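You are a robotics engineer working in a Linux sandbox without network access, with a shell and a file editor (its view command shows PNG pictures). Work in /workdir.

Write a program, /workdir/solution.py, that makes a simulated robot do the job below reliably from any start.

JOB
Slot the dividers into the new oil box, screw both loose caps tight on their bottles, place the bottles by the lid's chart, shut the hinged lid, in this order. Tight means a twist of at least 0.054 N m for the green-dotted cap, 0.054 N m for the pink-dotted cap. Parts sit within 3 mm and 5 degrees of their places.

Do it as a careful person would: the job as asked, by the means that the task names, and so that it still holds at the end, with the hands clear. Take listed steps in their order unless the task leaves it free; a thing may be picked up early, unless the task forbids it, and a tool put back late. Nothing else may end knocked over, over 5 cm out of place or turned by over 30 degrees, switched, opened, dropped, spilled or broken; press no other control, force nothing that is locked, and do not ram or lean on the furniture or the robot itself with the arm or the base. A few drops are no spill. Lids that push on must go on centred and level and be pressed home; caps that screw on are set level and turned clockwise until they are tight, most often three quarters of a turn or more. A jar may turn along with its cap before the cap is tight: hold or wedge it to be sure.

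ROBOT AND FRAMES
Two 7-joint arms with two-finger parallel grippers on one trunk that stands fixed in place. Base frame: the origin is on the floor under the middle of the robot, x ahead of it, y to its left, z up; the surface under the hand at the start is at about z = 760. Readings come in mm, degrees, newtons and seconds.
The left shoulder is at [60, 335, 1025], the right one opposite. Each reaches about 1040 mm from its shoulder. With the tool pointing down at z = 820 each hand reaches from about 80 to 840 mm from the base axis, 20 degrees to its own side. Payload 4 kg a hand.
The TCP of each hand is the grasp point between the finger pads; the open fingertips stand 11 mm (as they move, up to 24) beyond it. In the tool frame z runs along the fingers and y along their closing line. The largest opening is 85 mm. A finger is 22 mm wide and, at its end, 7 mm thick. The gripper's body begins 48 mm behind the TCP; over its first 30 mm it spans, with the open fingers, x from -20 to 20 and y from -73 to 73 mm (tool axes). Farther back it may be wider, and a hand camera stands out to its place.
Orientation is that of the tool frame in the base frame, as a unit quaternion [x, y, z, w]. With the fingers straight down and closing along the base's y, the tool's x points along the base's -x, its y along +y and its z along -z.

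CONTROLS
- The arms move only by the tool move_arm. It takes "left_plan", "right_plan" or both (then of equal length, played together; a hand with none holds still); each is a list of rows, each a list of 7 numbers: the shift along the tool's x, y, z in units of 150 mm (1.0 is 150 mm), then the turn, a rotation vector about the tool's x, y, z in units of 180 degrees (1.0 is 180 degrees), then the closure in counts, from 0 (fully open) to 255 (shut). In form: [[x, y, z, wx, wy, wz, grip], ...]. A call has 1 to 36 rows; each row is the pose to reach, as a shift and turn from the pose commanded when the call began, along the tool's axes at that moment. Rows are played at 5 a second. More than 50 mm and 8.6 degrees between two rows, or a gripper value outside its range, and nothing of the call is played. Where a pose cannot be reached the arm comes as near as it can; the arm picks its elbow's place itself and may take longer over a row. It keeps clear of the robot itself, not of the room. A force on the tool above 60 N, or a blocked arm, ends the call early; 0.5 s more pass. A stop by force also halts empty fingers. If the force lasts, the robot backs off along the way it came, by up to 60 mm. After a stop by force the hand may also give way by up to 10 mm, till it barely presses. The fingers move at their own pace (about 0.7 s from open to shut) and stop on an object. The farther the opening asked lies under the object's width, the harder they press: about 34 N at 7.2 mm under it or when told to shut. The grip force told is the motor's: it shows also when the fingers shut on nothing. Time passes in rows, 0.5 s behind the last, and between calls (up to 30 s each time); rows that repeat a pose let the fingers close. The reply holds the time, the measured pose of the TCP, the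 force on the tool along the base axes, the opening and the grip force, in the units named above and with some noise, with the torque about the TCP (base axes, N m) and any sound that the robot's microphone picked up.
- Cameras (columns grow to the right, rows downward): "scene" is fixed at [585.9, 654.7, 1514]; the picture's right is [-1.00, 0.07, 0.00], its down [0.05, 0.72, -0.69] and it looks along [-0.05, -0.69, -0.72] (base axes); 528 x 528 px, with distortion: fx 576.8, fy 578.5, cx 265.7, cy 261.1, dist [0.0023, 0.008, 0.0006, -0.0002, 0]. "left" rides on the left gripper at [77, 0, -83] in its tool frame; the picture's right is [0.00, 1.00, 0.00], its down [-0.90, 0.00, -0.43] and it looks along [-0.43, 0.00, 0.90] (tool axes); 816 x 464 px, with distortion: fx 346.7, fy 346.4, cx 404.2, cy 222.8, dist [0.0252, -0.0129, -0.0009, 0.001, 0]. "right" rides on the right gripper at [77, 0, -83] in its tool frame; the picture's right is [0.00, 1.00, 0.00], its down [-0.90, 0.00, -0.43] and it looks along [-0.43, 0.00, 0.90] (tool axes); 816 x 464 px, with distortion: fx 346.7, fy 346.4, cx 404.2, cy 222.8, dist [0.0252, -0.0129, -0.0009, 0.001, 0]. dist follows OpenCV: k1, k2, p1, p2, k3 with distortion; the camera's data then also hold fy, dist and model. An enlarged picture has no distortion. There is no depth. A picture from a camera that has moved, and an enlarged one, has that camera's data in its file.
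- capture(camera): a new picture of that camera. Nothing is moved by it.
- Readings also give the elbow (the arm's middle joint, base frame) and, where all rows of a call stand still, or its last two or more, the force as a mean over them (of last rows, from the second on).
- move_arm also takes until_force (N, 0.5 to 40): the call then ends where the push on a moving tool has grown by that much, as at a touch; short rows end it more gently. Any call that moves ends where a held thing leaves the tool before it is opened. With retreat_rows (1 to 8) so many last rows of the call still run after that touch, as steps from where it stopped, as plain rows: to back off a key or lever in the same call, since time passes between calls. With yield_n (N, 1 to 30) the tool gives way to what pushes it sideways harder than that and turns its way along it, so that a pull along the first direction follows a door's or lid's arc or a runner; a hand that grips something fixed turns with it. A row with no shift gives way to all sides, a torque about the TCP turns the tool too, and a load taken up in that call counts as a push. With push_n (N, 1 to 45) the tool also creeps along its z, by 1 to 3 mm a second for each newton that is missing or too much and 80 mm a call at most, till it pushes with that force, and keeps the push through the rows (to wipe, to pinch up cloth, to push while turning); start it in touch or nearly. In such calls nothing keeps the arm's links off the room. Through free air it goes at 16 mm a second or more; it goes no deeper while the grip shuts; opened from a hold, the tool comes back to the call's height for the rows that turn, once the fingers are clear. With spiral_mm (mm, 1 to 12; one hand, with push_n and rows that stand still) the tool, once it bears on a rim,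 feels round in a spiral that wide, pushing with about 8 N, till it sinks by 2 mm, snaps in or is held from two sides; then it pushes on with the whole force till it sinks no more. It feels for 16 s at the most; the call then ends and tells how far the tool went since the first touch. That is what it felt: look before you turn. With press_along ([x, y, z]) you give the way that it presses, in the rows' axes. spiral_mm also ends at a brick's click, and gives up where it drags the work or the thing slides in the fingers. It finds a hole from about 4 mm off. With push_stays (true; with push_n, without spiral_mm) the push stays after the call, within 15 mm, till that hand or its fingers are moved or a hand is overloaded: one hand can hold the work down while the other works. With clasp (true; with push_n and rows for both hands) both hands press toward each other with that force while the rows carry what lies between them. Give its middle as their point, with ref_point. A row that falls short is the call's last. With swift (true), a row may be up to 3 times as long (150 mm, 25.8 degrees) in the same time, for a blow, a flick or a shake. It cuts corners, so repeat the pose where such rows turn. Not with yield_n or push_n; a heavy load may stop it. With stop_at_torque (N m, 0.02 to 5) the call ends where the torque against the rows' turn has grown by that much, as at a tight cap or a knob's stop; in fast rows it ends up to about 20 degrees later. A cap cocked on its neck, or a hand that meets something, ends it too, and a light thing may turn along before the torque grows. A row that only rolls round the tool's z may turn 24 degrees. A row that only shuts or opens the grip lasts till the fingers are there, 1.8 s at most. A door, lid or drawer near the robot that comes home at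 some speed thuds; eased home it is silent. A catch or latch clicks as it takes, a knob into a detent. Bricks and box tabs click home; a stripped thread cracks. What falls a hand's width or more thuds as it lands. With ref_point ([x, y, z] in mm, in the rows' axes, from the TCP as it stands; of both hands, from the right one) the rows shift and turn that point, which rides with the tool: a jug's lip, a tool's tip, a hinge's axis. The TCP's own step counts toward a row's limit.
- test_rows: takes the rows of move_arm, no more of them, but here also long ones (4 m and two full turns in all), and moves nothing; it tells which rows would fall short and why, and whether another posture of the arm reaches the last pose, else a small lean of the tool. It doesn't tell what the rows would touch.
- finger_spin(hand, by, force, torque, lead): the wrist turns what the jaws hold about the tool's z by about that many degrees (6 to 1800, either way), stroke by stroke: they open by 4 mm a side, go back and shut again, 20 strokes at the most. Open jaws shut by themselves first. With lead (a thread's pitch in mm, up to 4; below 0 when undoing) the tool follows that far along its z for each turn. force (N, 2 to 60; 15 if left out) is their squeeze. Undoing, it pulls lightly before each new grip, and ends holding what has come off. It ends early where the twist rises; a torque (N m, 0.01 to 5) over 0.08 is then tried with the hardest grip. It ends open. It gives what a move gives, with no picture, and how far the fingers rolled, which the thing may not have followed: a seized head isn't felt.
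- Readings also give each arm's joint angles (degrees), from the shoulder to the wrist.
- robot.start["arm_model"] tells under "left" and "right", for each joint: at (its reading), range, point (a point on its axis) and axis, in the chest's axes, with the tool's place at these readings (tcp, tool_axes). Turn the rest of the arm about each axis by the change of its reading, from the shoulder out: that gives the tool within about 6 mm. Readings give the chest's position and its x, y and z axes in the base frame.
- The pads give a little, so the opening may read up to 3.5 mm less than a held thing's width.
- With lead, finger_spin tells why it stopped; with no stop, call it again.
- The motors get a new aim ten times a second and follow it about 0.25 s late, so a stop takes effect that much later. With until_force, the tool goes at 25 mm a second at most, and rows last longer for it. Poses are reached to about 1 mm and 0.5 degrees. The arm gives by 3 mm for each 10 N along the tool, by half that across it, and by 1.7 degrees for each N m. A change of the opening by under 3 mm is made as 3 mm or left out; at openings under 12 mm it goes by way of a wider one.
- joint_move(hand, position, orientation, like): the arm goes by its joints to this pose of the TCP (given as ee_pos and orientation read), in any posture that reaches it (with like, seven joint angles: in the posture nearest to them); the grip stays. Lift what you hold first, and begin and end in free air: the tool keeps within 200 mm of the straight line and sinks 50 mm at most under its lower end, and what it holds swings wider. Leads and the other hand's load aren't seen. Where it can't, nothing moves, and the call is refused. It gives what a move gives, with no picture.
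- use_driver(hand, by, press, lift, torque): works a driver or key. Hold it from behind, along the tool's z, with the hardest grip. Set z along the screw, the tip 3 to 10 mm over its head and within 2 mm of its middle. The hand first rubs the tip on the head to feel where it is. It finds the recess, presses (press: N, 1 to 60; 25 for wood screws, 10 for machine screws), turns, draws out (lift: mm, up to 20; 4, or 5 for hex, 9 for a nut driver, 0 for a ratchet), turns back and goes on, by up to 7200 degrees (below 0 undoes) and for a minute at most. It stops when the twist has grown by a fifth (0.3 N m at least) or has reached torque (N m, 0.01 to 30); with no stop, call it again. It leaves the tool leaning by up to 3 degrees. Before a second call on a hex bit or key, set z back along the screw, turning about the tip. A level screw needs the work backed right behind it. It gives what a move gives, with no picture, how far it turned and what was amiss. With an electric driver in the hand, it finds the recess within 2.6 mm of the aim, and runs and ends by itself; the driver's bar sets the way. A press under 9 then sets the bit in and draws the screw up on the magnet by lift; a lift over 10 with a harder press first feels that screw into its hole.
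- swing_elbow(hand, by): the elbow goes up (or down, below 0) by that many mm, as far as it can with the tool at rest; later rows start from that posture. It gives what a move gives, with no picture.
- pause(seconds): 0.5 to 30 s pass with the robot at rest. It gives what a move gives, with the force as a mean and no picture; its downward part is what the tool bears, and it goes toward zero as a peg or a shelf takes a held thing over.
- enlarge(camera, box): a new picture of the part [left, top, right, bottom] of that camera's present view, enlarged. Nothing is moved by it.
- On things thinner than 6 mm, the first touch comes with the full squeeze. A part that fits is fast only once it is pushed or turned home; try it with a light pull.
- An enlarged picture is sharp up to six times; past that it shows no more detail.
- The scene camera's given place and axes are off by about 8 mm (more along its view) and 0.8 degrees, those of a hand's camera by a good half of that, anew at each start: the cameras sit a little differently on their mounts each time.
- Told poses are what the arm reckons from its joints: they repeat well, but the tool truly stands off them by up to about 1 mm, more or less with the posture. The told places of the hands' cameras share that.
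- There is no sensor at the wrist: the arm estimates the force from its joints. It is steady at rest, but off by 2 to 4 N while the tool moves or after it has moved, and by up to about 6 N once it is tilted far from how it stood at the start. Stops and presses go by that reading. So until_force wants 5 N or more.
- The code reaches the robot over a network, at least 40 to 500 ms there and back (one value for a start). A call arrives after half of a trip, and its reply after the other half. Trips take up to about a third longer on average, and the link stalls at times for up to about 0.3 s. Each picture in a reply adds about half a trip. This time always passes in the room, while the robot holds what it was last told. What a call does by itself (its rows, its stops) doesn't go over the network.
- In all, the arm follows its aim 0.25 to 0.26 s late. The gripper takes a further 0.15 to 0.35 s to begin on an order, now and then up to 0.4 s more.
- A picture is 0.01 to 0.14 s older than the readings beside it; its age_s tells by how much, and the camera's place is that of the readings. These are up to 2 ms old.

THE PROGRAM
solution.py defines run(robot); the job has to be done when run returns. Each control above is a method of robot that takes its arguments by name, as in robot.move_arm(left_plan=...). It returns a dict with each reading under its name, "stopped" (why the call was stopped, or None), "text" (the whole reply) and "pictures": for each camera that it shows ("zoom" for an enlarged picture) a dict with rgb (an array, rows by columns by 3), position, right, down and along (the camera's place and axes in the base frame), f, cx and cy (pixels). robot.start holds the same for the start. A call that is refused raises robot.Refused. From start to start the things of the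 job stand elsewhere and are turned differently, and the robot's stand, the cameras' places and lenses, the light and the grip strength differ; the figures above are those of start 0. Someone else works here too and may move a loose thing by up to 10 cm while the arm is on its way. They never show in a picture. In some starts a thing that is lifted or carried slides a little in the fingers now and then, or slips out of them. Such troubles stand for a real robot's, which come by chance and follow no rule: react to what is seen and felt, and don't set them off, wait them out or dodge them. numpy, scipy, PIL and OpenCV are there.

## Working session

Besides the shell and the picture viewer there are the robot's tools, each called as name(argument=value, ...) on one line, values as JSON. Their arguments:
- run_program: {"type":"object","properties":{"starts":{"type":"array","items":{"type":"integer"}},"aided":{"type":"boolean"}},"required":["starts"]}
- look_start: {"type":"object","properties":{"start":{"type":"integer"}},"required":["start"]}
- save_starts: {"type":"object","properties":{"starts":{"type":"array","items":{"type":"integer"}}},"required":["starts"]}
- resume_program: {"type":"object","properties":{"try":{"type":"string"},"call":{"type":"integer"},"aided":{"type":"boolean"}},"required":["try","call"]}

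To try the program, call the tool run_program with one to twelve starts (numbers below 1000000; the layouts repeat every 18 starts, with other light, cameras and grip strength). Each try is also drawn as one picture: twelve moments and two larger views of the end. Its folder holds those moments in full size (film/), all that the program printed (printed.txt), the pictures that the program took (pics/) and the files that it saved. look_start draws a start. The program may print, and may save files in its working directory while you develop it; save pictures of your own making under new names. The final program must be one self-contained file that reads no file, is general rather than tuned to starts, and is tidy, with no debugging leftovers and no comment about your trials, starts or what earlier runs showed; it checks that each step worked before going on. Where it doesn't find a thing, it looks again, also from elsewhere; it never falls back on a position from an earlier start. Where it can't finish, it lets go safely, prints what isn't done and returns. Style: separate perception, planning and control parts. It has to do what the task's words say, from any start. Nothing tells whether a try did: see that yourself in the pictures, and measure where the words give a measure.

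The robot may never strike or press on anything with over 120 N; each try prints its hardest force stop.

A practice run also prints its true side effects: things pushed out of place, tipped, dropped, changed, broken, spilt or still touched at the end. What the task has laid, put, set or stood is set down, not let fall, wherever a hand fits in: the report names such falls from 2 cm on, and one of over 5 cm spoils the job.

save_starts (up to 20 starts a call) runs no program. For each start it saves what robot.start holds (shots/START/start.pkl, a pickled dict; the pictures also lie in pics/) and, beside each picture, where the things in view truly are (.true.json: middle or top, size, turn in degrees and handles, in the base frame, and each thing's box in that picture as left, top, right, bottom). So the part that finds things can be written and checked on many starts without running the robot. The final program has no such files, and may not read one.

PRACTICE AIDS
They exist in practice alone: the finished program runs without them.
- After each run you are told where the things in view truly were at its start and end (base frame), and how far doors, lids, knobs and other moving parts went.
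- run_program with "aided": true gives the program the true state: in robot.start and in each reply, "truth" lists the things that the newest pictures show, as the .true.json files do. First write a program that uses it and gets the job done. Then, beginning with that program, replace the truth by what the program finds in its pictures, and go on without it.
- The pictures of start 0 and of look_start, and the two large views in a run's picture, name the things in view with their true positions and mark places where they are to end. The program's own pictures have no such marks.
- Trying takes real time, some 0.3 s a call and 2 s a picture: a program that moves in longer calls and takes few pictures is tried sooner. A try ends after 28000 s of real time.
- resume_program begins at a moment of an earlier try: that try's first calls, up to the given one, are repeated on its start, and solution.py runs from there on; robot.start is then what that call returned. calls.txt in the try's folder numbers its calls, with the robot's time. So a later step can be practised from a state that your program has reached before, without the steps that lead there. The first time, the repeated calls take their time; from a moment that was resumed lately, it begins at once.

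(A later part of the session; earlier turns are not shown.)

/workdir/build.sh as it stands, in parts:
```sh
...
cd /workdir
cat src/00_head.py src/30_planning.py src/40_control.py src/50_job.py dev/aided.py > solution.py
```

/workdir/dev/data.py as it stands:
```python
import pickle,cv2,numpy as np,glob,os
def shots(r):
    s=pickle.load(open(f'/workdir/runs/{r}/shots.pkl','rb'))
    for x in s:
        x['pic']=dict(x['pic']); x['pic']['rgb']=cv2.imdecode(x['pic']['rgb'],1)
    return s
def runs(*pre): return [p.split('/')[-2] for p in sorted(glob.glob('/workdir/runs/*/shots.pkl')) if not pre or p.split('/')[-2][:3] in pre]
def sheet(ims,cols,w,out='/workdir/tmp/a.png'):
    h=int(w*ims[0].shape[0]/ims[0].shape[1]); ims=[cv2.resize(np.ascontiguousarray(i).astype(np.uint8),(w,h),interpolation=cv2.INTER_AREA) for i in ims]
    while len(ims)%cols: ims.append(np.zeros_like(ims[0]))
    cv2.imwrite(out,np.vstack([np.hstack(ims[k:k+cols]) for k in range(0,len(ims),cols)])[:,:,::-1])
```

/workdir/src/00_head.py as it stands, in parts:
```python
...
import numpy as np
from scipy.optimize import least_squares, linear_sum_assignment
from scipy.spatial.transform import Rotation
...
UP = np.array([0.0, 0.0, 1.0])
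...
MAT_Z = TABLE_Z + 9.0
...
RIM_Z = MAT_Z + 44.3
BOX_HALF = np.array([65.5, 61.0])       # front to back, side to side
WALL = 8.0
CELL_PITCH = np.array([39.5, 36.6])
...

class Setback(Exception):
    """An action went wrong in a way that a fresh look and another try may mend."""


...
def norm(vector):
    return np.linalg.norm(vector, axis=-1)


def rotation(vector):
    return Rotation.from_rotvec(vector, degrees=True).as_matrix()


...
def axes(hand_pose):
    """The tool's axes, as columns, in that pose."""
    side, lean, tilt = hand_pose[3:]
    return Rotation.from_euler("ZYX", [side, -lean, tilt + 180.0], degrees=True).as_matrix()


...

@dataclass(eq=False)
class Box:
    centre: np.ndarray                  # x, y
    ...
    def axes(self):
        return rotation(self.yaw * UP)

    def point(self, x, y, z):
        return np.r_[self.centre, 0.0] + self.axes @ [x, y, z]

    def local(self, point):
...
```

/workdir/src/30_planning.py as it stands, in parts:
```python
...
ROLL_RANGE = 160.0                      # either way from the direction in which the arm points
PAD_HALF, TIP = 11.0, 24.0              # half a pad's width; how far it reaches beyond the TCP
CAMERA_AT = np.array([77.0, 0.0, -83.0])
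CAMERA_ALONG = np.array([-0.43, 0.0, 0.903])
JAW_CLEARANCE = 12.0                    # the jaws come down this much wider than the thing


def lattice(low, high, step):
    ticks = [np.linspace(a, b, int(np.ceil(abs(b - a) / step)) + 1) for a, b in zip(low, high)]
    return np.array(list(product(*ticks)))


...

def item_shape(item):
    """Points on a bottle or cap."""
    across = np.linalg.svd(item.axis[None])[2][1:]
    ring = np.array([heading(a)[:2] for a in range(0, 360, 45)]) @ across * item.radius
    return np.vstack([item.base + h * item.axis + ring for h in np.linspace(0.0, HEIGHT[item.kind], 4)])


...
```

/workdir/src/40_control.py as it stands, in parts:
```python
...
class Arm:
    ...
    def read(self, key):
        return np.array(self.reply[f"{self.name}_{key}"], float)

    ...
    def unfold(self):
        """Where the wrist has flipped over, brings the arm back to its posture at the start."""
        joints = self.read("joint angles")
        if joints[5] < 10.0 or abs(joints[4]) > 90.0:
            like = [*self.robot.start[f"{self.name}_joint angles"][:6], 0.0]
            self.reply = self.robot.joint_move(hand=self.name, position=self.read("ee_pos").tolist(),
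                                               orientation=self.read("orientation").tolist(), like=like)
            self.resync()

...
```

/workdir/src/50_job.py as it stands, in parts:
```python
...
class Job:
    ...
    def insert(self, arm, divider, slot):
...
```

View /workdir/tmp/a.png

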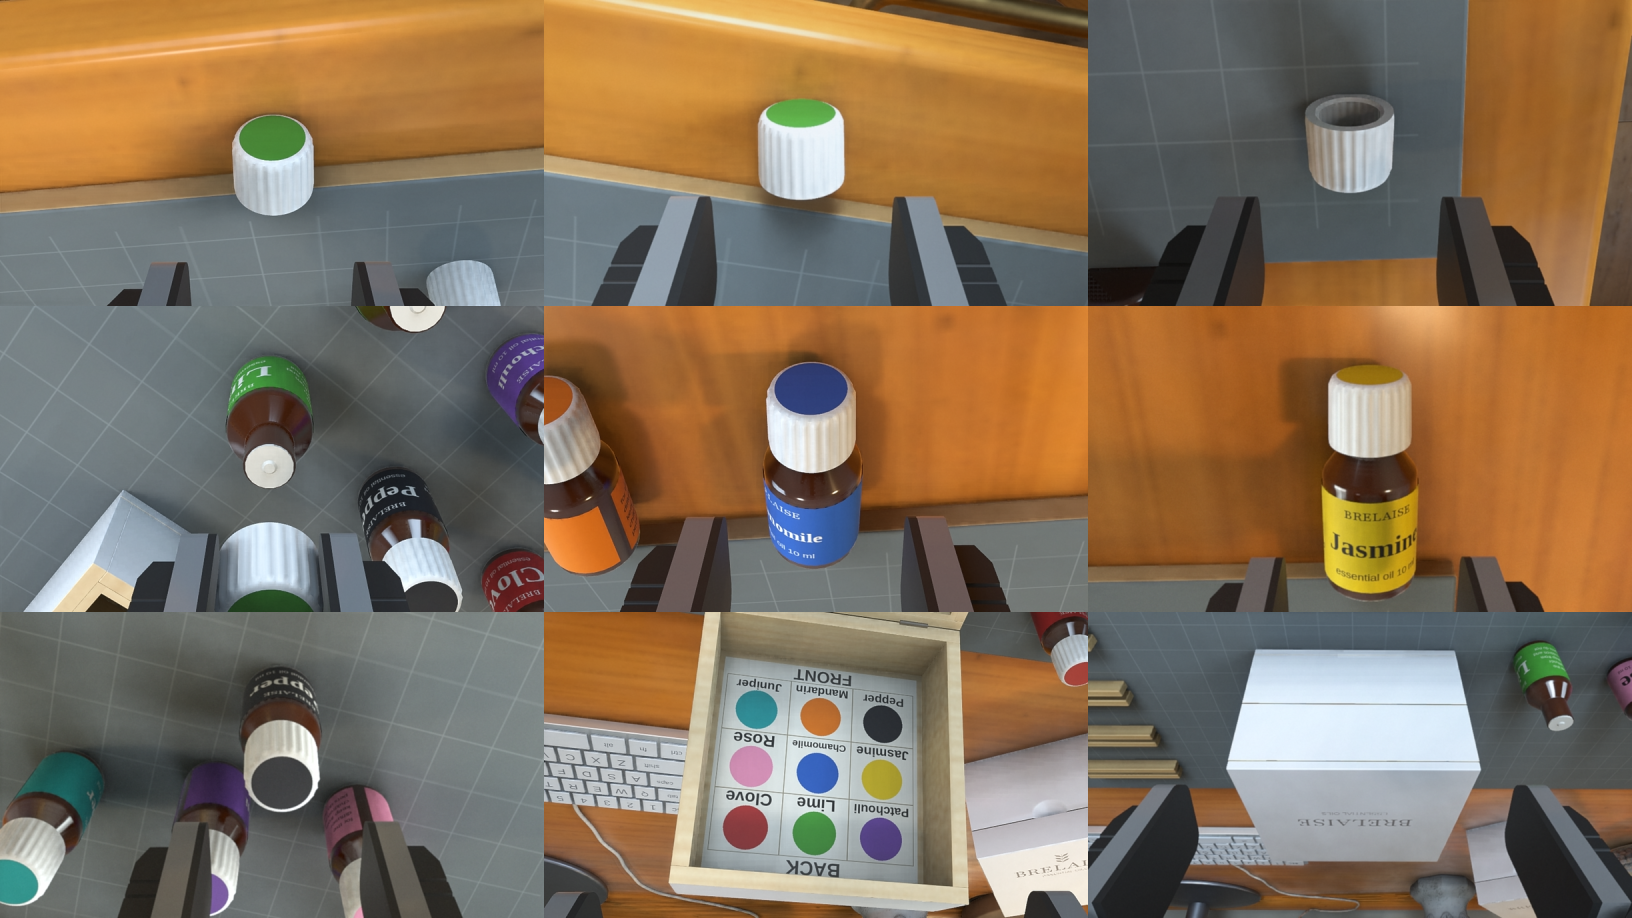

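```bash
cd /workdir; python3 - <<'E'
p='src/30_planning.py'; s=open(p).read()
a=s.index("def lattice("); b=s.index("def item_shape(")
s=s[:a]+s[b:]
s=s.replace('''PAD_HALF, TIP = 11.0, 24.0              # half a pad's width; how far it reaches beyond the TCP
CAMERA_AT = np.array([77.0, 0.0, -83.0])
CAMERA_ALONG = np.array([-0.43, 0.0, 0.903])
''','')
open(p,'w').write(s)
p='src/00_head.py'; s=open(p).read()
s=s.replace('''

class Setback(''','''
PAD_HALF, TIP = 11.0, 24.0              # half a pad's width; how far it reaches beyond the TCP
CAMERA_AT = np.array([77.0, 0.0, -83.0])
CAMERA_ALONG = np.array([-0.43, 0.0, 0.903])


class Setback(''')
s=s.replace('''def rotation(vector):''','''def unit(vector):
    return vector / norm(vector)[..., None]


def lattice(low, high, step):
    ticks = [np.linspace(a, b, int(np.ceil(abs(b - a) / step)) + 1) for a, b in zip(low, high)]
    return np.array(list(product(*ticks)))


def rotation(vector):''')
s=s.replace('''@dataclass(eq=False)
class Box:''','''def fingertip(opening):
    """How far beyond the TCP the pads reach at that opening."""
    return float(np.interp(opening, [25.0, 45.0, 65.0, 85.0], [TIP, 21.7, 17.5, 11.0]))


def finger_shape(opening):
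    """Points that outline one finger and its links, in the tool frame."""
    tip, jaw, knuckle = fingertip(opening), opening / 2, 66.0 + 11.0 * opening / 85.0
    strips = [((jaw, tip), (jaw, tip - 37.0), PAD_HALF), ((jaw + 7.0, tip), (jaw + 7.0, tip - 37.0), PAD_HALF),
              ((jaw + 13.5, tip - 6.0), (jaw + 13.5, tip - 32.0), 7.0),
              ((jaw + 13.5, tip - 32.0), (jaw + 32.0, tip - 45.0), 16.0),
              ((jaw + 32.0, tip - 45.0), (knuckle, -52.0), 23.0)]
    return np.array([[x, *(np.array(a) + u * (np.array(b) - a))] for a, b, half in strips
                     for x in np.linspace(-half, half, 5) for u in np.linspace(0.0, 1.0, 7)])


def hand_shape(opening):
    """Points that outline the hand in the tool frame."""
    finger = finger_shape(opening)
    knuckle = finger[-1, 1]
    blocks = [((-24, -knuckle, -100), (24, knuckle, -50)),              # linkage
              ((62, -26, -128), (106, 26, -85)),                        # camera
              ((-60, -26, -126), (-20, 26, -76)),                       # block across from it
              ((-48, -64, -190), (82, 64, -138)),                       # vision module
              ((-48, -48, -330), (48, 48, -100))]                       # wrist
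    return np.vstack([finger, finger * [1, -1, 1]] + [lattice(*block, 24.0) for block in blocks])


@dataclass(eq=False)
class Box:''')
s=s.replace('''    def point(self, x, y, z):
        return np.r_[self.centre, 0.0] + self.axes @ [x, y, z]
''','''    def place(self, points):
        return np.r_[self.centre, 0.0] + points @ self.axes.T

    def point(self, x, y, z):
        return self.place(np.array([x, y, z]))
''')
s=s.replace("from scipy.optimize","from scipy.ndimage import gaussian_filter1d, maximum_filter\nfrom scipy.optimize")
open(p,'w').write(s)
E
cat > src/20_perception.py <<'E'

# ======================================================================================
# Perception
# ======================================================================================

class Camera:
    """A hand's camera: how it really sits on its mount, and how the grey mat looks to it."""

    def __init__(self):
        self.mount = np.zeros(6)        # shift and turn off its told pose, in the tool's axes
        self.grey = np.full(3, 110.0)


class View:
    """One picture. Its colours count in units of the mat's; where the fingers show it has none."""

    def __init__(self, camera, picture, hand_pose, opening):
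        self.camera, self.picture, self.tool = camera, picture, axes(hand_pose)
        self.rgb = picture["rgb"].astype(np.float32)
        finger = finger_shape(opening)
        for part, mirror in product((finger[:70], finger[70:105], finger[105:]), (1.0, -1.0)):
            pixels = self.project(hand_pose[:3] + part * [1.0, mirror, 1.0] @ self.tool.T)
            cv2.fillConvexPoly(self.rgb, cv2.convexHull(np.clip(pixels, -3e3, 3e3).astype(np.int32)), (np.nan,) * 3)

    @property
    def position(self):
        return self.picture["position"] + self.tool @ self.camera.mount[:3]

    @property
    def turn(self):
        return rotation(self.tool @ self.camera.mount[3:])

    def project(self, points):
        picture = self.picture
        local = (points - self.position) @ (self.turn @ np.c_[picture["right"], picture["down"], picture["along"]])
        x, y = np.clip(np.moveaxis(local[..., :2] / np.maximum(local[..., 2:], 1.0), -1, 0), -1.6, 1.6)
        k1, k2, p1, p2, k3 = picture.get("dist", np.zeros(5))
        r2 = np.minimum(x * x + y * y, 2.5)
        swell = 1.0 + r2 * (k1 + r2 * (k2 + r2 * k3))
        x, y = (x * swell + 2 * p1 * x * y + p2 * (r2 + 2 * x * x), y * swell + p1 * (r2 + 2 * y * y) + 2 * p2 * x * y)
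        return np.stack([picture["cx"] + picture["f"] * x, picture["cy"] + picture.get("fy", picture["f"]) * y], -1)

    def colours(self, points):
        """The colours seen at a list or a table of points; NaN where they are out of sight."""
        pixels = self.project(points).astype(np.float32)
        seen = cv2.remap(self.rgb, pixels.reshape(-1, *pixels.shape[-2:]), None, cv2.INTER_LINEAR,
                         borderMode=cv2.BORDER_CONSTANT, borderValue=(np.nan,) * 3)
        return seen.reshape(points.shape) / self.camera.grey.astype(np.float32)


class Sheet:
    """A level grid of points, to which pictures are rectified."""

    def __init__(self, low, high, step):
        self.step = step
        self.xy = np.stack(np.meshgrid(*(np.arange(a, b, step) for a, b in zip(low, high)), indexing="ij"), -1)

    def at(self, height):
        return np.dstack([self.xy, np.full(self.xy.shape[:2], height)])

    def offsets(self, reach):
        """The points of a filter's window, from its middle."""
        ticks = self.step * np.arange(-(reach // self.step), reach // self.step + 1)
        return np.stack(np.meshgrid(ticks, ticks, indexing="ij"), -1)


def mean_over(image, window):
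    """The mean in a window round each point, of the part that is in sight."""
    seen = np.isfinite(image)
    total, share = (cv2.filter2D(layer.astype(np.float32), -1, (window / window.sum()).astype(np.float32),
                                 borderType=cv2.BORDER_CONSTANT) for layer in (np.where(seen, image, 0.0), seen))
    return np.where(share > 0.6, total / np.maximum(share, 0.6), np.nan)


def ramp(value, low, high):
    return np.clip((value - low) / (high - low), 0.0, 1.0)


def warmth(colours):
    return colours[..., 0] - colours[..., 2]


def whiteness(colours):
    return colours.min(axis=-1)


def woodiness(colours):
    """Near 1 on pale wood; near 0 on the mat, on white things and on strong colours."""
    red, green, blue = np.moveaxis(colours + 0.03, -1, 0)
    return ramp(red / blue, 1.15, 1.35) * ramp(blue / red, 0.25, 0.35) * ramp(green / red, 0.62, 0.72)


# ---- fitting shapes to edges -----------------------------------------------------------

@dataclass
class Edges:
    """Points on the edges of a shape, with the edges' directions and the way out of the shape."""
    points: np.ndarray
    along: np.ndarray
    outward: np.ndarray

    def __add__(self, other):
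        return Edges(*(np.vstack(pair) for pair in zip(vars(self).values(), vars(other).values())))

    def only(self, chosen):
        return Edges(*(part[chosen] for part in vars(self).values()))


def straight_edge(start, end, outward, step):
    points = np.linspace(start, end, max(2, int(norm(end - start) / step)))
    return Edges(points, np.tile(unit(end - start), (len(points), 1)), np.tile(outward, (len(points), 1)))


def trace(view, edges, feature, reach):
    """Where near each edge point the feature falls most steeply on the way out.

    Gives how far out that is, the size of the fall, and the normal of the plane of sight there.
    """
    rays = edges.points - view.position
    across = unit(np.cross(edges.along, rays))
    across *= np.where(np.sum(across * edges.outward, axis=1) < 0, -1.0, 1.0)[:, None]
    pixel = np.median(norm(rays)) / view.picture["f"]
    blur = max(0.9 * pixel, 0.25)
    offsets = np.arange(-reach - 3 * blur, reach + 3.5 * blur, blur / 2)
    line = edges.points[:, None] + offsets[:, None] * across[:, None]
    profiles = np.mean([feature(view.colours(line + aside * edges.along[:, None])) for aside in (-0.6, 0.0, 0.6)], axis=0)
    falls = np.nan_to_num(-5.0 * gaussian_filter1d(profiles, 2.0, axis=1, order=1, truncate=3.0))[:, 5:-5]
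    peak = 1 + np.argmax(falls[:, 1:-1], axis=1)
    before, fall, after = (falls[np.arange(len(peak)), peak + k] for k in (-1, 0, 1))
    found = offsets[5 + peak] + blur / 2 * np.clip((after - before) / np.maximum(4 * fall - 2 * (before + after), 1e-6), -1, 1)
    fall = np.where((fall >= before) & (fall >= after), fall, 0.0)
    return found, fall, unit(np.cross(edges.along, rays + found[:, None] * across))


def settle(misses, guess, slack, scale):
    """The numbers, within about `slack` of the guess, that make the misses least, outliers aside."""
    def costs(change):
        miss = misses(guess + change * slack) / scale
        return np.r_[np.sign(miss) * np.sqrt(np.log1p(miss ** 2)), change]
    return guess + least_squares(costs, np.zeros(len(guess)), max_nfev=12).x * slack


# ---- the box, the mat and the chart ----------------------------------------------------

def spot_box(view):
    """The rough place of the open box: a wooden rim with none outside it on three sides."""
    sheet = Sheet((250.0, -450.0), (900.0, 450.0), 2.0)
    wood = woodiness(view.colours(sheet.at(RIM_Z)))
    best = (0.55, None)
    for yaw in np.arange(-60.0, 61.0, 4.0):
        local = sheet.offsets(110.0) @ rotation(yaw * UP)[:2, :2]
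        beyond = np.abs(local) - BOX_HALF
        out = beyond.max(axis=-1)
        sides = [(beyond[..., 0] == out) & (local[..., 0] < 0)] + [
            (beyond[..., 1] == out) & (s * local[..., 1] > 0) for s in (1, -1)]
        score = np.nan_to_num(np.min([mean_over(wood, side & (-WALL < out) & (out < 0))
                                      - mean_over(wood, side & (0 < out) & (out < WALL)) for side in sides], axis=0))
        if score.max() > best[0]:
            best = (score.max(), Box(sheet.xy.reshape(-1, 2)[score.argmax()], yaw))
    return best[1]


def grey_of_mat(view, box):
    """The mat's colour in front of the box and to its right, as the camera gives it."""
    points = np.vstack([lattice((-120, -60, MAT_Z), (-85, 60, MAT_Z), 5.0), lattice((-60, -130, MAT_Z), (60, -95, MAT_Z), 5.0)])
    return np.nanmedian(view.colours(box.place(points)), axis=0) * view.camera.grey


def rim_edges(inner):
    """The outer or the inner edges of the rim in the box's frame, the hinge and the grooves left out."""
    half, edges = BOX_HALF - WALL * inner, []
    for axis, end in ((0, -1), (1, 1), (1, -1), (0, 1))[:3 + inner]:
        normal, along = np.eye(3)[axis] * end, np.eye(3)[1 - axis]
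        middle, span = normal * half[axis] + RIM_Z * UP, along * (half[1 - axis] - 3.0)
        edge = straight_edge(middle - span, middle + span, normal * (-1 if inner else 1), 3.5)
        edges.append(edge.only(np.abs(np.abs(edge.points @ along) - CELL_PITCH[1 - axis] / 2) > 6.0 * inner))
    return sum(edges[1:], edges[0])


def fit_box(views, box, calibrate=False):
    """The box fitted to its rim in these views, or None. Can find the camera's mount as well."""
    camera = views[0].camera
    numbers = np.r_[box.centre, box.yaw, camera.mount]
    slack = np.r_[30.0, 30.0, 10.0, np.repeat([3.0, 0.4], 3)][:9 if calibrate else 3]
    for reach in (11.0, 5.0, 2.0, 1.2):
        sightings = []
        for view, inner in product(views, (False, True)[:1 + (reach < 3.0)]):
            rim = rim_edges(inner)
            edges = Edges(box.place(rim.points), rim.along @ box.axes.T, rim.outward @ box.axes.T)
            _, fall, normals = trace(view, edges, whiteness if inner else warmth, reach)
            good = fall > (0.08 if inner else 0.25)
            sightings.append((view, rim.points[good], normals[good] @ view.turn))

        def misses(trial):
            camera.mount = np.r_[trial, numbers[len(trial):]][3:]
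            there = Box(trial[:2], trial[2])
            return np.concatenate([np.sum((there.place(points) - view.position) * (normals @ view.turn.T), axis=1)
                                   for view, points, normals in sightings])

        numbers[:len(slack)] = settle(misses, numbers[:len(slack)], slack, reach / 3.0)
        close = np.sum(np.abs(misses(numbers)) < (0.8 if calibrate else 0.6))
        box = Box(numbers[:2].copy(), numbers[2])
    return box if close > 60 * len(views) else None
E
cat > dev/P.py <<'E'
import sys; sys.path.insert(0,'/workdir/dev')
from data import *
import time,warnings
for f in ('00_head','20_perception','30_planning'): exec(compile(open(f'/workdir/src/{f}.py').read(),f,'exec'))
np.set_printoptions(precision=2,suppress=True,linewidth=200)
def V(cam,x): return View(cam[x['hand']],x['pic'],x['pose'],x['width'])
def tbox(x):
    t=[t for t in x['truth'] if t['name']=='hinged lid']
    return Box(np.array(t[0]['pivot'][:2])-[66.5,0],0.) if t else None
E
cat > dev/t_box.py <<'E'
from P import *
C={}
for r in runs(*sys.argv[1:]):
    s=shots(r); cam={'left':Camera(),'right':Camera()}; t=time.time()
    v=V(cam,s[0]); b=spot_box(v); tb=tbox(s[0])
    if b is None: print(r,'no box'); continue
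    cam['right'].grey=grey_of_mat(v,b); out='%s coarse %s %.0f'%(r,b.centre-tb.centre,b.yaw)
    for h in('right','left'):
        xs=[x for x in s if x['tag']=='calib' and x['hand']==h]
        if not xs: continue
        vs=[V(cam,x) for x in xs]; cam[h].grey=np.nanmedian([grey_of_mat(v,b) for v in vs],axis=0)
        b2=fit_box(vs,b,True)
        if b2 is None: out+=' FAIL'; continue
        b=b2; each=[fit_box([v],b) for v in vs]
        out+='\n   %s %s %.2f m %s g %s spread %s'%(h[0],b.centre-tbox(xs[0]).centre,b.yaw,cam[h].mount,cam[h].grey.round(),np.std([[*e.centre,e.yaw] for e in each if e],axis=0))+' n%d'%sum(e is not None for e in each)
    print(out,'%.1fs'%(time.time()-t)); C[r]={h:(c.mount,c.grey) for h,c in cam.items()}
old=pickle.load(open('/workdir/tmp/cal.pkl','rb')) if os.path.exists('/workdir/tmp/cal.pkl') else {}
pickle.dump({**old,**C},open('/workdir/tmp/cal.pkl','wb'))
E
cd dev; python3 t_box.py 014 015 2>&1 | tail -40
```

```text
014_start0 coarse [6.5 8. ] 0
   r [ 0.25 -0.09] -0.69 m [ 4.92 -3.26  1.42  0.19  0.08  1.11] g [ 90.  99. 101.] spread [0.34 0.03 0.02] n4
   l [-0.73  1.62] 0.54 m [-0.98  1.14  7.16  0.19  0.16 -0.15] g [103. 112. 115.] spread [0.09 0.25 0.05] n4 2.3s
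014_start22 coarse [1.5 2. ] 0
   r [-0.39 -0.41] -0.02 m [-0.47 -6.31 -0.44 -0.61  0.55 -0.2 ] g [101. 110. 111.] spread [0.77 0.32 0.06] n4
   l [-0.38 -1.26] 0.54 m [-0.55  1.15  4.17 -0.12 -0.09 -0.82] g [104. 111. 109.] spread [0.38 0.05 0.04] n4 2.3s
014_start39 coarse [-7.5 -4. ] 0
   r [ 0.17 -0.15] -0.31 m [-7.81  4.    3.79 -0.02  0.13  0.1 ] g [78. 81. 82.] spread [0.31 0.28 0.01] n4
   l [-0.06 -0.5 ] 0.29 m [-2.47  1.37  9.05 -0.34 -0.03  0.27] g [ 99. 100.  98.] spread [0.1  0.13 0.03] n4 2.2s
014_start53 no box
014_start68 no box
014_start9 coarse [-4.5 -2. ] 0
   r [ 0.14 -1.75] 0.64 m [-5.47  1.63  4.54  0.42  0.22 -0.43] g [111. 123. 126.] spread [0.04 0.08 0.08] n4
   l [ 0.09 -1.96] -0.00 m [-8.75  1.72 12.93 -0.02 -0.17 -0.68] g [105. 117. 123.] spread [1.14 0.11 0.03] n4 2.2s
015_start0 coarse [6.5 8. ] 0
   r [0.2  0.02] -0.48 m [ 4.74 -3.04  1.46  0.31  0.12  0.94] g [ 90.  98. 100.] spread [0.2  0.03 0.03] n4
   l [-0.94  1.91] 0.50 m [-0.71  0.47  7.49  0.12  0.1  -0.31] g [105. 114. 117.] spread [0.04 0.25 0.04] n4 2.2s
015_start100 coarse [-1.5 -6. ] 0
   r [ 0.  -0.7] -0.65 m [-0.83  5.01  5.46 -0.34 -0.16  1.22] g [ 93. 102. 106.] spread [0.25 0.11 0.05] n4
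   l [ 0.02 -0.33] 0.62 m [ 1.    1.87 -0.64  0.52  0.5  -0.33] g [90. 92. 93.] spread [0.05 0.08 0.04] n4 2.2s
015_start113 no box
015_start9 coarse [-4.5 -2. ] 0
   r [ 0.11 -1.78] 0.48 m [-5.54  1.27  4.17  0.27  0.27 -0.29] g [111. 123. 126.] spread [0.06 0.05 0.08] n4
   l [-0.3  -2.33] 0.14 m [-8.75  1.93 12.81 -0.09 -0.16 -0.51] g [109. 124. 133.] spread [1.44 0.14 0.04] n4 2.2s
```

```bash
cd /workdir/dev; cat > t_cal.py <<'E'
from P import *
import P
cal=pickle.load(open('/workdir/tmp/cal.pkl','rb'))
def bundle(vs,box,free_f=False,free_z=False):
    camera=vs[0].camera; x=np.r_[box.centre,box.yaw,camera.mount,0,0]; f0=[(v.picture['f'],v.picture.get('fy',v.picture['f'])) for v in vs]
    S=[]
    for view,inner in product(vs,(False,True)):
        rim=rim_edges(inner); e=Edges(box.place(rim.points),rim.along@box.axes.T,rim.outward@box.axes.T)
        o,fall,n=trace(view,e,whiteness if inner else warmth,1.5); g=fall>(.08 if inner else .25)
        S.append((view,rim.points[g],n[g]@view.turn,inner,rim.outward[g]))
    def m(t,split=False):
        camera.mount=t[3:9]; b=Box(t[:2],t[2]); out=[]
        for v,p,n,inner,ow in S:
            a=v.picture['along']; d=b.place(p+t[10]*UP)-v.position; at=v.turn@a; d=d-(d@at)[:,None]*at*t[9]
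            N=n@v.turn.T; out.append(np.sum(d*N,1)*np.sign(np.sum(N*ow,1)))
        return out if split else np.concatenate(out)
    x=settle(m,x,np.r_[30,30,10,5,5,5,.5,.5,.5,.05 if free_f else 1e-6,5 if free_z else 1e-6],.4)
    r=m(x,True); return x,np.sqrt(np.mean(np.clip(np.concatenate(r),-1,1)**2)),np.median(np.concatenate(r[0::2])),np.median(np.concatenate(r[1::2]))
for r in ['015_start0','015_start9','015_start100','014_start22','014_start39']:
    s=shots(r); cam={'left':Camera(),'right':Camera()}
    for h in cam:
        cam[h].mount,cam[h].grey=cal[r][h]
        xs=[x for x in s if x['tag']=='calib' and x['hand']==h]; tb=tbox(xs[0])
        ex=[x for x in s if x['hand']==h and x['tag'] in('survey','overview','dividers')][:2 if h=='left' else 3]
        vs=[V(cam,x) for x in xs+ex]; b=fit_box(vs,tb,True) or tb
        for kw in({},{'free_f':1},{'free_z':1}):
            x,rms,mo,mi=bundle(vs,b,**kw); print(r[4:],h[0],x[:2]-tb.centre,'%.2f'%x[2],x[3:9],'f %.3f z %.1f'%tuple(x[9:]),'rms %.2f out %.2f in %.2f'%(rms,mo,mi))
E
python3 t_cal.py
```

```text
start0 l [-0.97  1.98] 0.09 [-0.93 -0.48  7.18 -0.28  0.19 -0.03] f 0.000 z 0.0 rms 0.47 out -0.12 in 0.14
start0 l [-0.97  1.98] 0.09 [-0.74 -0.6   6.72 -0.31  0.19 -0.04] f 0.002 z 0.0 rms 0.47 out -0.13 in 0.14
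start0 l [-1.15  2.24] 0.10 [-0.61 -0.3   4.15 -0.24  0.21 -0.01] f 0.000 z 3.0 rms 0.44 out -0.06 in 0.10
start0 r [0.15 0.01] -0.10 [ 5.42 -2.93  1.85  0.49 -0.09  0.6 ] f 0.000 z 0.0 rms 0.37 out -0.23 in -0.03
start0 r [ 0.12 -0.03] -0.05 [ 6.77 -3.49 -2.01  0.4   0.    0.51] f 0.018 z 0.0 rms 0.25 out -0.07 in -0.01
start0 r [0.24 0.14] -0.10 [ 5.08 -3.06  3.18  0.45 -0.02  0.6 ] f 0.000 z -1.6 rms 0.49 out -0.23 in 0.08
start9 l [-0.36 -2.29] -0.15 [-8.78  1.4  12.5  -0.33 -0.12 -0.28] f 0.000 z 0.0 rms 0.46 out -0.06 in -0.02
start9 l [-0.39 -2.3 ] -0.15 [-8.46  1.2  11.71 -0.37 -0.11 -0.29] f 0.004 z 0.0 rms 0.44 out -0.10 in 0.04
start9 l [-0.33 -2.38] -0.13 [-8.8   1.3  13.52 -0.35 -0.15 -0.31] f 0.000 z -1.0 rms 0.45 out -0.08 in -0.01
start9 r [ 0.01 -1.82] -0.65 [-5.54  0.69  3.96 -0.33  0.28  0.71] f 0.000 z 0.0 rms 0.46 out -0.09 in 0.05
start9 r [ 0.07 -1.85] -0.73 [-5.01  0.28  2.51 -0.43  0.31  0.75] f 0.007 z 0.0 rms 0.43 out -0.07 in 0.02
start9 r [-0.19 -2.09] -0.69 [-5.34  1.    1.55 -0.26  0.35  0.77] f 0.000 z 2.0 rms 0.55 out -0.18 in 0.07
start100 l [-0.01 -0.25] 0.42 [ 0.85  1.18 -0.91  0.26  0.56 -0.21] f 0.000 z 0.0 rms 0.42 out -0.10 in 0.06
start100 l [-0.02 -0.24] 0.42 [ 1.28  0.99 -1.98  0.22  0.57 -0.21] f 0.005 z 0.0 rms 0.40 out -0.08 in 0.07
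start100 l [-0.06 -0.18] 0.42 [ 0.93  1.22 -1.64  0.27  0.56 -0.2 ] f 0.000 z 0.7 rms 0.41 out -0.11 in 0.07
start100 r [ 0.   -0.77] -0.21 [ 0.    4.31  5.91 -0.33 -0.41  0.79] f 0.000 z 0.0 rms 0.44 out -0.03 in 0.06
start100 r [-0.02 -0.91] -0.31 [ 0.9   3.91  2.05 -0.44 -0.2   0.88] f 0.018 z 0.0 rms 0.30 out 0.02 in 0.01
start100 r [-0.74 -1.45] -0.10 [ 0.84  5.34  3.92 -0.03 -0.3   0.72] f 0.000 z -0.2 rms 0.60 out -0.21 in 0.28
start22 l [-0.16 -1.18] 0.05 [-1.18  0.25  3.49 -0.53  0.15 -0.42] f 0.000 z 0.0 rms 0.46 out -0.14 in 0.04
start22 l [-0.21 -1.18] 0.05 [-0.66  0.01  2.29 -0.57  0.15 -0.43] f 0.006 z 0.0 rms 0.43 out -0.12 in 0.05
start22 l [-0.17 -1.14] 0.04 [-1.14  0.3   2.77 -0.52  0.16 -0.41] f 0.000 z 0.7 rms 0.46 out -0.16 in 0.03
start22 r [-0.48 -0.54] -1.12 [-0.38 -5.18 -0.66 -0.77  0.58  0.86] f 0.000 z 0.0 rms 0.51 out -0.13 in 0.12
start22 r [-0.43 -0.56] -0.69 [ 1.14 -6.59 -3.41 -0.92  0.49  0.4 ] f 0.016 z 0.0 rms 0.42 out -0.07 in 0.07
start22 r [-0.46 -0.75] -1.31 [-0.23 -6.3  -2.89 -1.12  0.63  1.01] f 0.000 z 2.4 rms 0.46 out -0.07 in 0.07
start39 l [-0.1  -0.52] -0.07 [-2.64  0.42  8.65 -0.71  0.06  0.5 ] f 0.000 z 0.0 rms 0.49 out -0.15 in 0.06
start39 l [-0.11 -0.5 ] -0.06 [-2.38  0.28  8.   -0.74  0.06  0.49] f 0.003 z 0.0 rms 0.49 out -0.19 in 0.09
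start39 l [-0.04 -0.69] -0.04 [-2.74  0.31 10.29 -0.74  0.03  0.48] f 0.000 z -1.6 rms 0.51 out -0.13 in 0.04
start39 r [-0.07 -0.15] -0.16 [-7.29  4.49  4.11  0.12 -0.03  0.01] f 0.000 z 0.0 rms 0.44 out -0.07 in 0.00
start39 r [ 0.18 -0.08] -0.20 [-6.29  3.68  0.34 -0.06  0.13 -0.01] f 0.018 z 0.0 rms 0.30 out -0.06 in -0.12
start39 r [0.21 0.05] -0.28 [-7.74  4.16  6.7   0.02  0.01  0.1 ] f 0.000 z -2.7 rms 0.50 out -0.24 in 0.04
```

```bash
cd /workdir; ls; wc -l src/* dev/*.py; cat src/00_head.py
```

```text
build.sh
dev
lg.sh
pics
runs
shots
solution.py
src
start0
tmp
  225 src/00_head.py
  203 src/20_perception.py
  348 src/30_planning.py
  162 src/40_control.py
  183 src/50_job.py
    9 dev/P.py
  155 dev/aided.py
   23 dev/base0.py
   49 dev/base1.py
   75 dev/ctl.py
   11 dev/data.py
   20 dev/exp.py
   36 dev/meas.py
   29 dev/meas2.py
   67 dev/mock.py
   10 dev/mont.py
   18 dev/t_box.py
   27 dev/t_cal.py
 1650 total
"""Fill the oil box: slot the dividers, cap two bottles, place all nine by the chart, shut the lid.

The file has five parts: the shapes of the things, perception, planning, control and the job.
Lengths are in mm, angles in degrees, all in the robot's base frame unless said otherwise.
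"""
from dataclasses import dataclass, field, replace
from itertools import product

import cv2
import numpy as np
from scipy.ndimage import gaussian_filter1d, maximum_filter
from scipy.optimize import least_squares, linear_sum_assignment
from scipy.spatial.transform import Rotation


# ======================================================================================
# Geometry and the shapes of the things
# ======================================================================================

UP = np.array([0.0, 0.0, 1.0])

TABLE_Z = 760.0
MAT_Z = TABLE_Z + 9.0
FLOOR_Z = MAT_Z + 5.0                   # the floor inside the box
RIM_Z = MAT_Z + 44.3
BOX_HALF = np.array([65.5, 61.0])       # front to back, side to side
WALL = 8.0
CELL_PITCH = np.array([39.5, 36.6])
HINGE_X = 66.5
LID_LENGTH, LID_DEPTH, LID_OPEN = 132.0, 46.0, 108.0
CHART_DEPTH, CHART_ROWS, CHART_PITCH = 41.0, (37.5, 68.0, 98.5), 33.0

LONG, SHORT = 122.0, 113.0              # long dividers have their notches up and go in first
DIVIDER_HEIGHT, DIVIDER_THICKNESS = 32.0, 3.0

BODY_RADIUS, CAP_RADIUS, DOT_RADIUS, NECK_RADIUS = 12.5, 10.5, 8.5, 7.0
HEIGHT = {"bottle": 60.0, "open": 56.0, "cap": 17.0}
CAP_REST = 46.0                         # height of a cap's rim on the neck before it is turned

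PAD_HALF, TIP = 11.0, 24.0              # half a pad's width; how far it reaches beyond the TCP
CAMERA_AT = np.array([77.0, 0.0, -83.0])
CAMERA_ALONG = np.array([-0.43, 0.0, 0.903])


class Setback(Exception):
    """An action went wrong in a way that a fresh look and another try may mend."""


class Unfinished(Exception):
    """A step of the job cannot be completed."""


def wrap(angle):
    return (angle + 180.0) % 360.0 - 180.0


def heading(angle):
    return np.array([np.cos(np.radians(angle)), np.sin(np.radians(angle)), 0.0])


def azimuth(vector):
    return float(np.degrees(np.arctan2(vector[1], vector[0])))


def norm(vector):
    return np.linalg.norm(vector, axis=-1)


def unit(vector):
    return vector / norm(vector)[..., None]


def lattice(low, high, step):
    ticks = [np.linspace(a, b, int(np.ceil(abs(b - a) / step)) + 1) for a, b in zip(low, high)]
    return np.array(list(product(*ticks)))


def rotation(vector):
    return Rotation.from_rotvec(vector, degrees=True).as_matrix()


def rotation_vector(matrix):
    return Rotation.from_matrix(matrix).as_rotvec(degrees=True)


def pose(point, side, lean=0.0, tilt=0.0):
    """A hand pose: the TCP, the compass angle of the camera's side of the hand, the lean of the
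    fingertips toward that side, and their tilt along the closing line."""
    return np.array([*point, side, lean, tilt], float)


def axes(hand_pose):
    """The tool's axes, as columns, in that pose."""
    side, lean, tilt = hand_pose[3:]
    return Rotation.from_euler("ZYX", [side, -lean, tilt + 180.0], degrees=True).as_matrix()


def shifted(hand_pose, shift):
    return hand_pose + np.r_[shift, 0.0, 0.0, 0.0]


def raised(hand_pose, height):
    return shifted(hand_pose, height * UP)


def fingertip(opening):
    """How far beyond the TCP the pads reach at that opening."""
    return float(np.interp(opening, [25.0, 45.0, 65.0, 85.0], [TIP, 21.7, 17.5, 11.0]))


def finger_shape(opening):
    """Points that outline one finger and its links, in the tool frame."""
    tip, jaw, knuckle = fingertip(opening), opening / 2, 66.0 + 11.0 * opening / 85.0
    strips = [((jaw, tip), (jaw, tip - 37.0), PAD_HALF), ((jaw + 7.0, tip), (jaw + 7.0, tip - 37.0), PAD_HALF),
              ((jaw + 13.5, tip - 6.0), (jaw + 13.5, tip - 32.0), 7.0),
              ((jaw + 13.5, tip - 32.0), (jaw + 32.0, tip - 45.0), 16.0),
              ((jaw + 32.0, tip - 45.0), (knuckle, -52.0), 23.0)]
    return np.array([[x, *(np.array(a) + u * (np.array(b) - a))] for a, b, half in strips
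                     for x in np.linspace(-half, half, 5) for u in np.linspace(0.0, 1.0, 7)])


def hand_shape(opening):
    """Points that outline the hand in the tool frame."""
    finger = finger_shape(opening)
    knuckle = finger[-1, 1]
    blocks = [((-24, -knuckle, -100), (24, knuckle, -50)),              # linkage
              ((62, -26, -128), (106, 26, -85)),                        # camera
              ((-60, -26, -126), (-20, 26, -76)),                       # block across from it
              ((-48, -64, -190), (82, 64, -138)),                       # vision module
              ((-48, -48, -330), (48, 48, -100))]                       # wrist
    return np.vstack([finger, finger * [1, -1, 1]] + [lattice(*block, 24.0) for block in blocks])


@dataclass(eq=False)
class Box:
    centre: np.ndarray                  # x, y
    yaw: float

    @property
    def axes(self):
        return rotation(self.yaw * UP)

    def place(self, points):
        return np.r_[self.centre, 0.0] + points @ self.axes.T

    def point(self, x, y, z):
        return self.place(np.array([x, y, z]))

    def local(self, point):
        return (point - np.r_[self.centre, 0.0]) @ self.axes

    def holds(self, point):
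        return bool(np.all(np.abs(self.local(point)[:2]) < BOX_HALF))

    def cell(self, row, column):
        """The middle of a cell's floor. Row 0 is the front one, column 0 the right one."""
        return self.point(*(CELL_PITCH * [row - 1, column - 1]), FLOOR_Z)

    def lid_axes(self, angle):
        """From the hinge to the lid's front edge, across, and out through its top."""
        return self.axes @ rotation([0.0, angle, 0.0]) * [-1.0, 1.0, 1.0]

    def lid_point(self, angle, along, across, out):
        return self.point(HINGE_X, 0.0, RIM_Z) + self.lid_axes(angle) @ [along, across, out]

    def slots(self):
        """The four dividers as they are to stand, in the order in which they go in."""
        x, y = CELL_PITCH / 2
        z = FLOOR_Z + DIVIDER_HEIGHT
        return ([Divider(self.point(0.0, s * y, z), self.yaw, LONG) for s in (1, -1)]
                + [Divider(self.point(s * x, 0.0, z), self.yaw + 90.0, SHORT) for s in (1, -1)])


@dataclass(eq=False)
class Mat:
    centre: np.ndarray
    half: np.ndarray
    yaw: float

    def margin(self, points):
        """How far inside the mat's outline the points lie."""
        local = (points - np.r_[self.centre, 0.0]) @ rotation(self.yaw * UP)
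        return np.min(self.half - np.abs(local[..., :2]), axis=-1)


@dataclass(eq=False)
class Divider:
    top: np.ndarray                     # the middle of its upper edge
    yaw: float
    length: float


@dataclass(eq=False)
class Item:
    kind: str                           # a key of HEIGHT: capped bottle, open bottle or loose cap
    base: np.ndarray
    axis: np.ndarray                    # from its base to its top
    colour: object = None

    @property
    def top(self):
        return self.base + HEIGHT[self.kind] * self.axis

    @property
    def middle(self):
        return (self.base + self.top) / 2

    @property
    def radius(self):
        return CAP_RADIUS if self.kind == "cap" else BODY_RADIUS

    @property
    def upright(self):
        return self.axis[2] > 0.9


@dataclass(eq=False)
class World:
    box: Box = None
    mat: Mat = None
    lid: float = LID_OPEN
    dividers: list = field(default_factory=list)
    holders: list = field(default_factory=list)
    items: list = field(default_factory=list)
```

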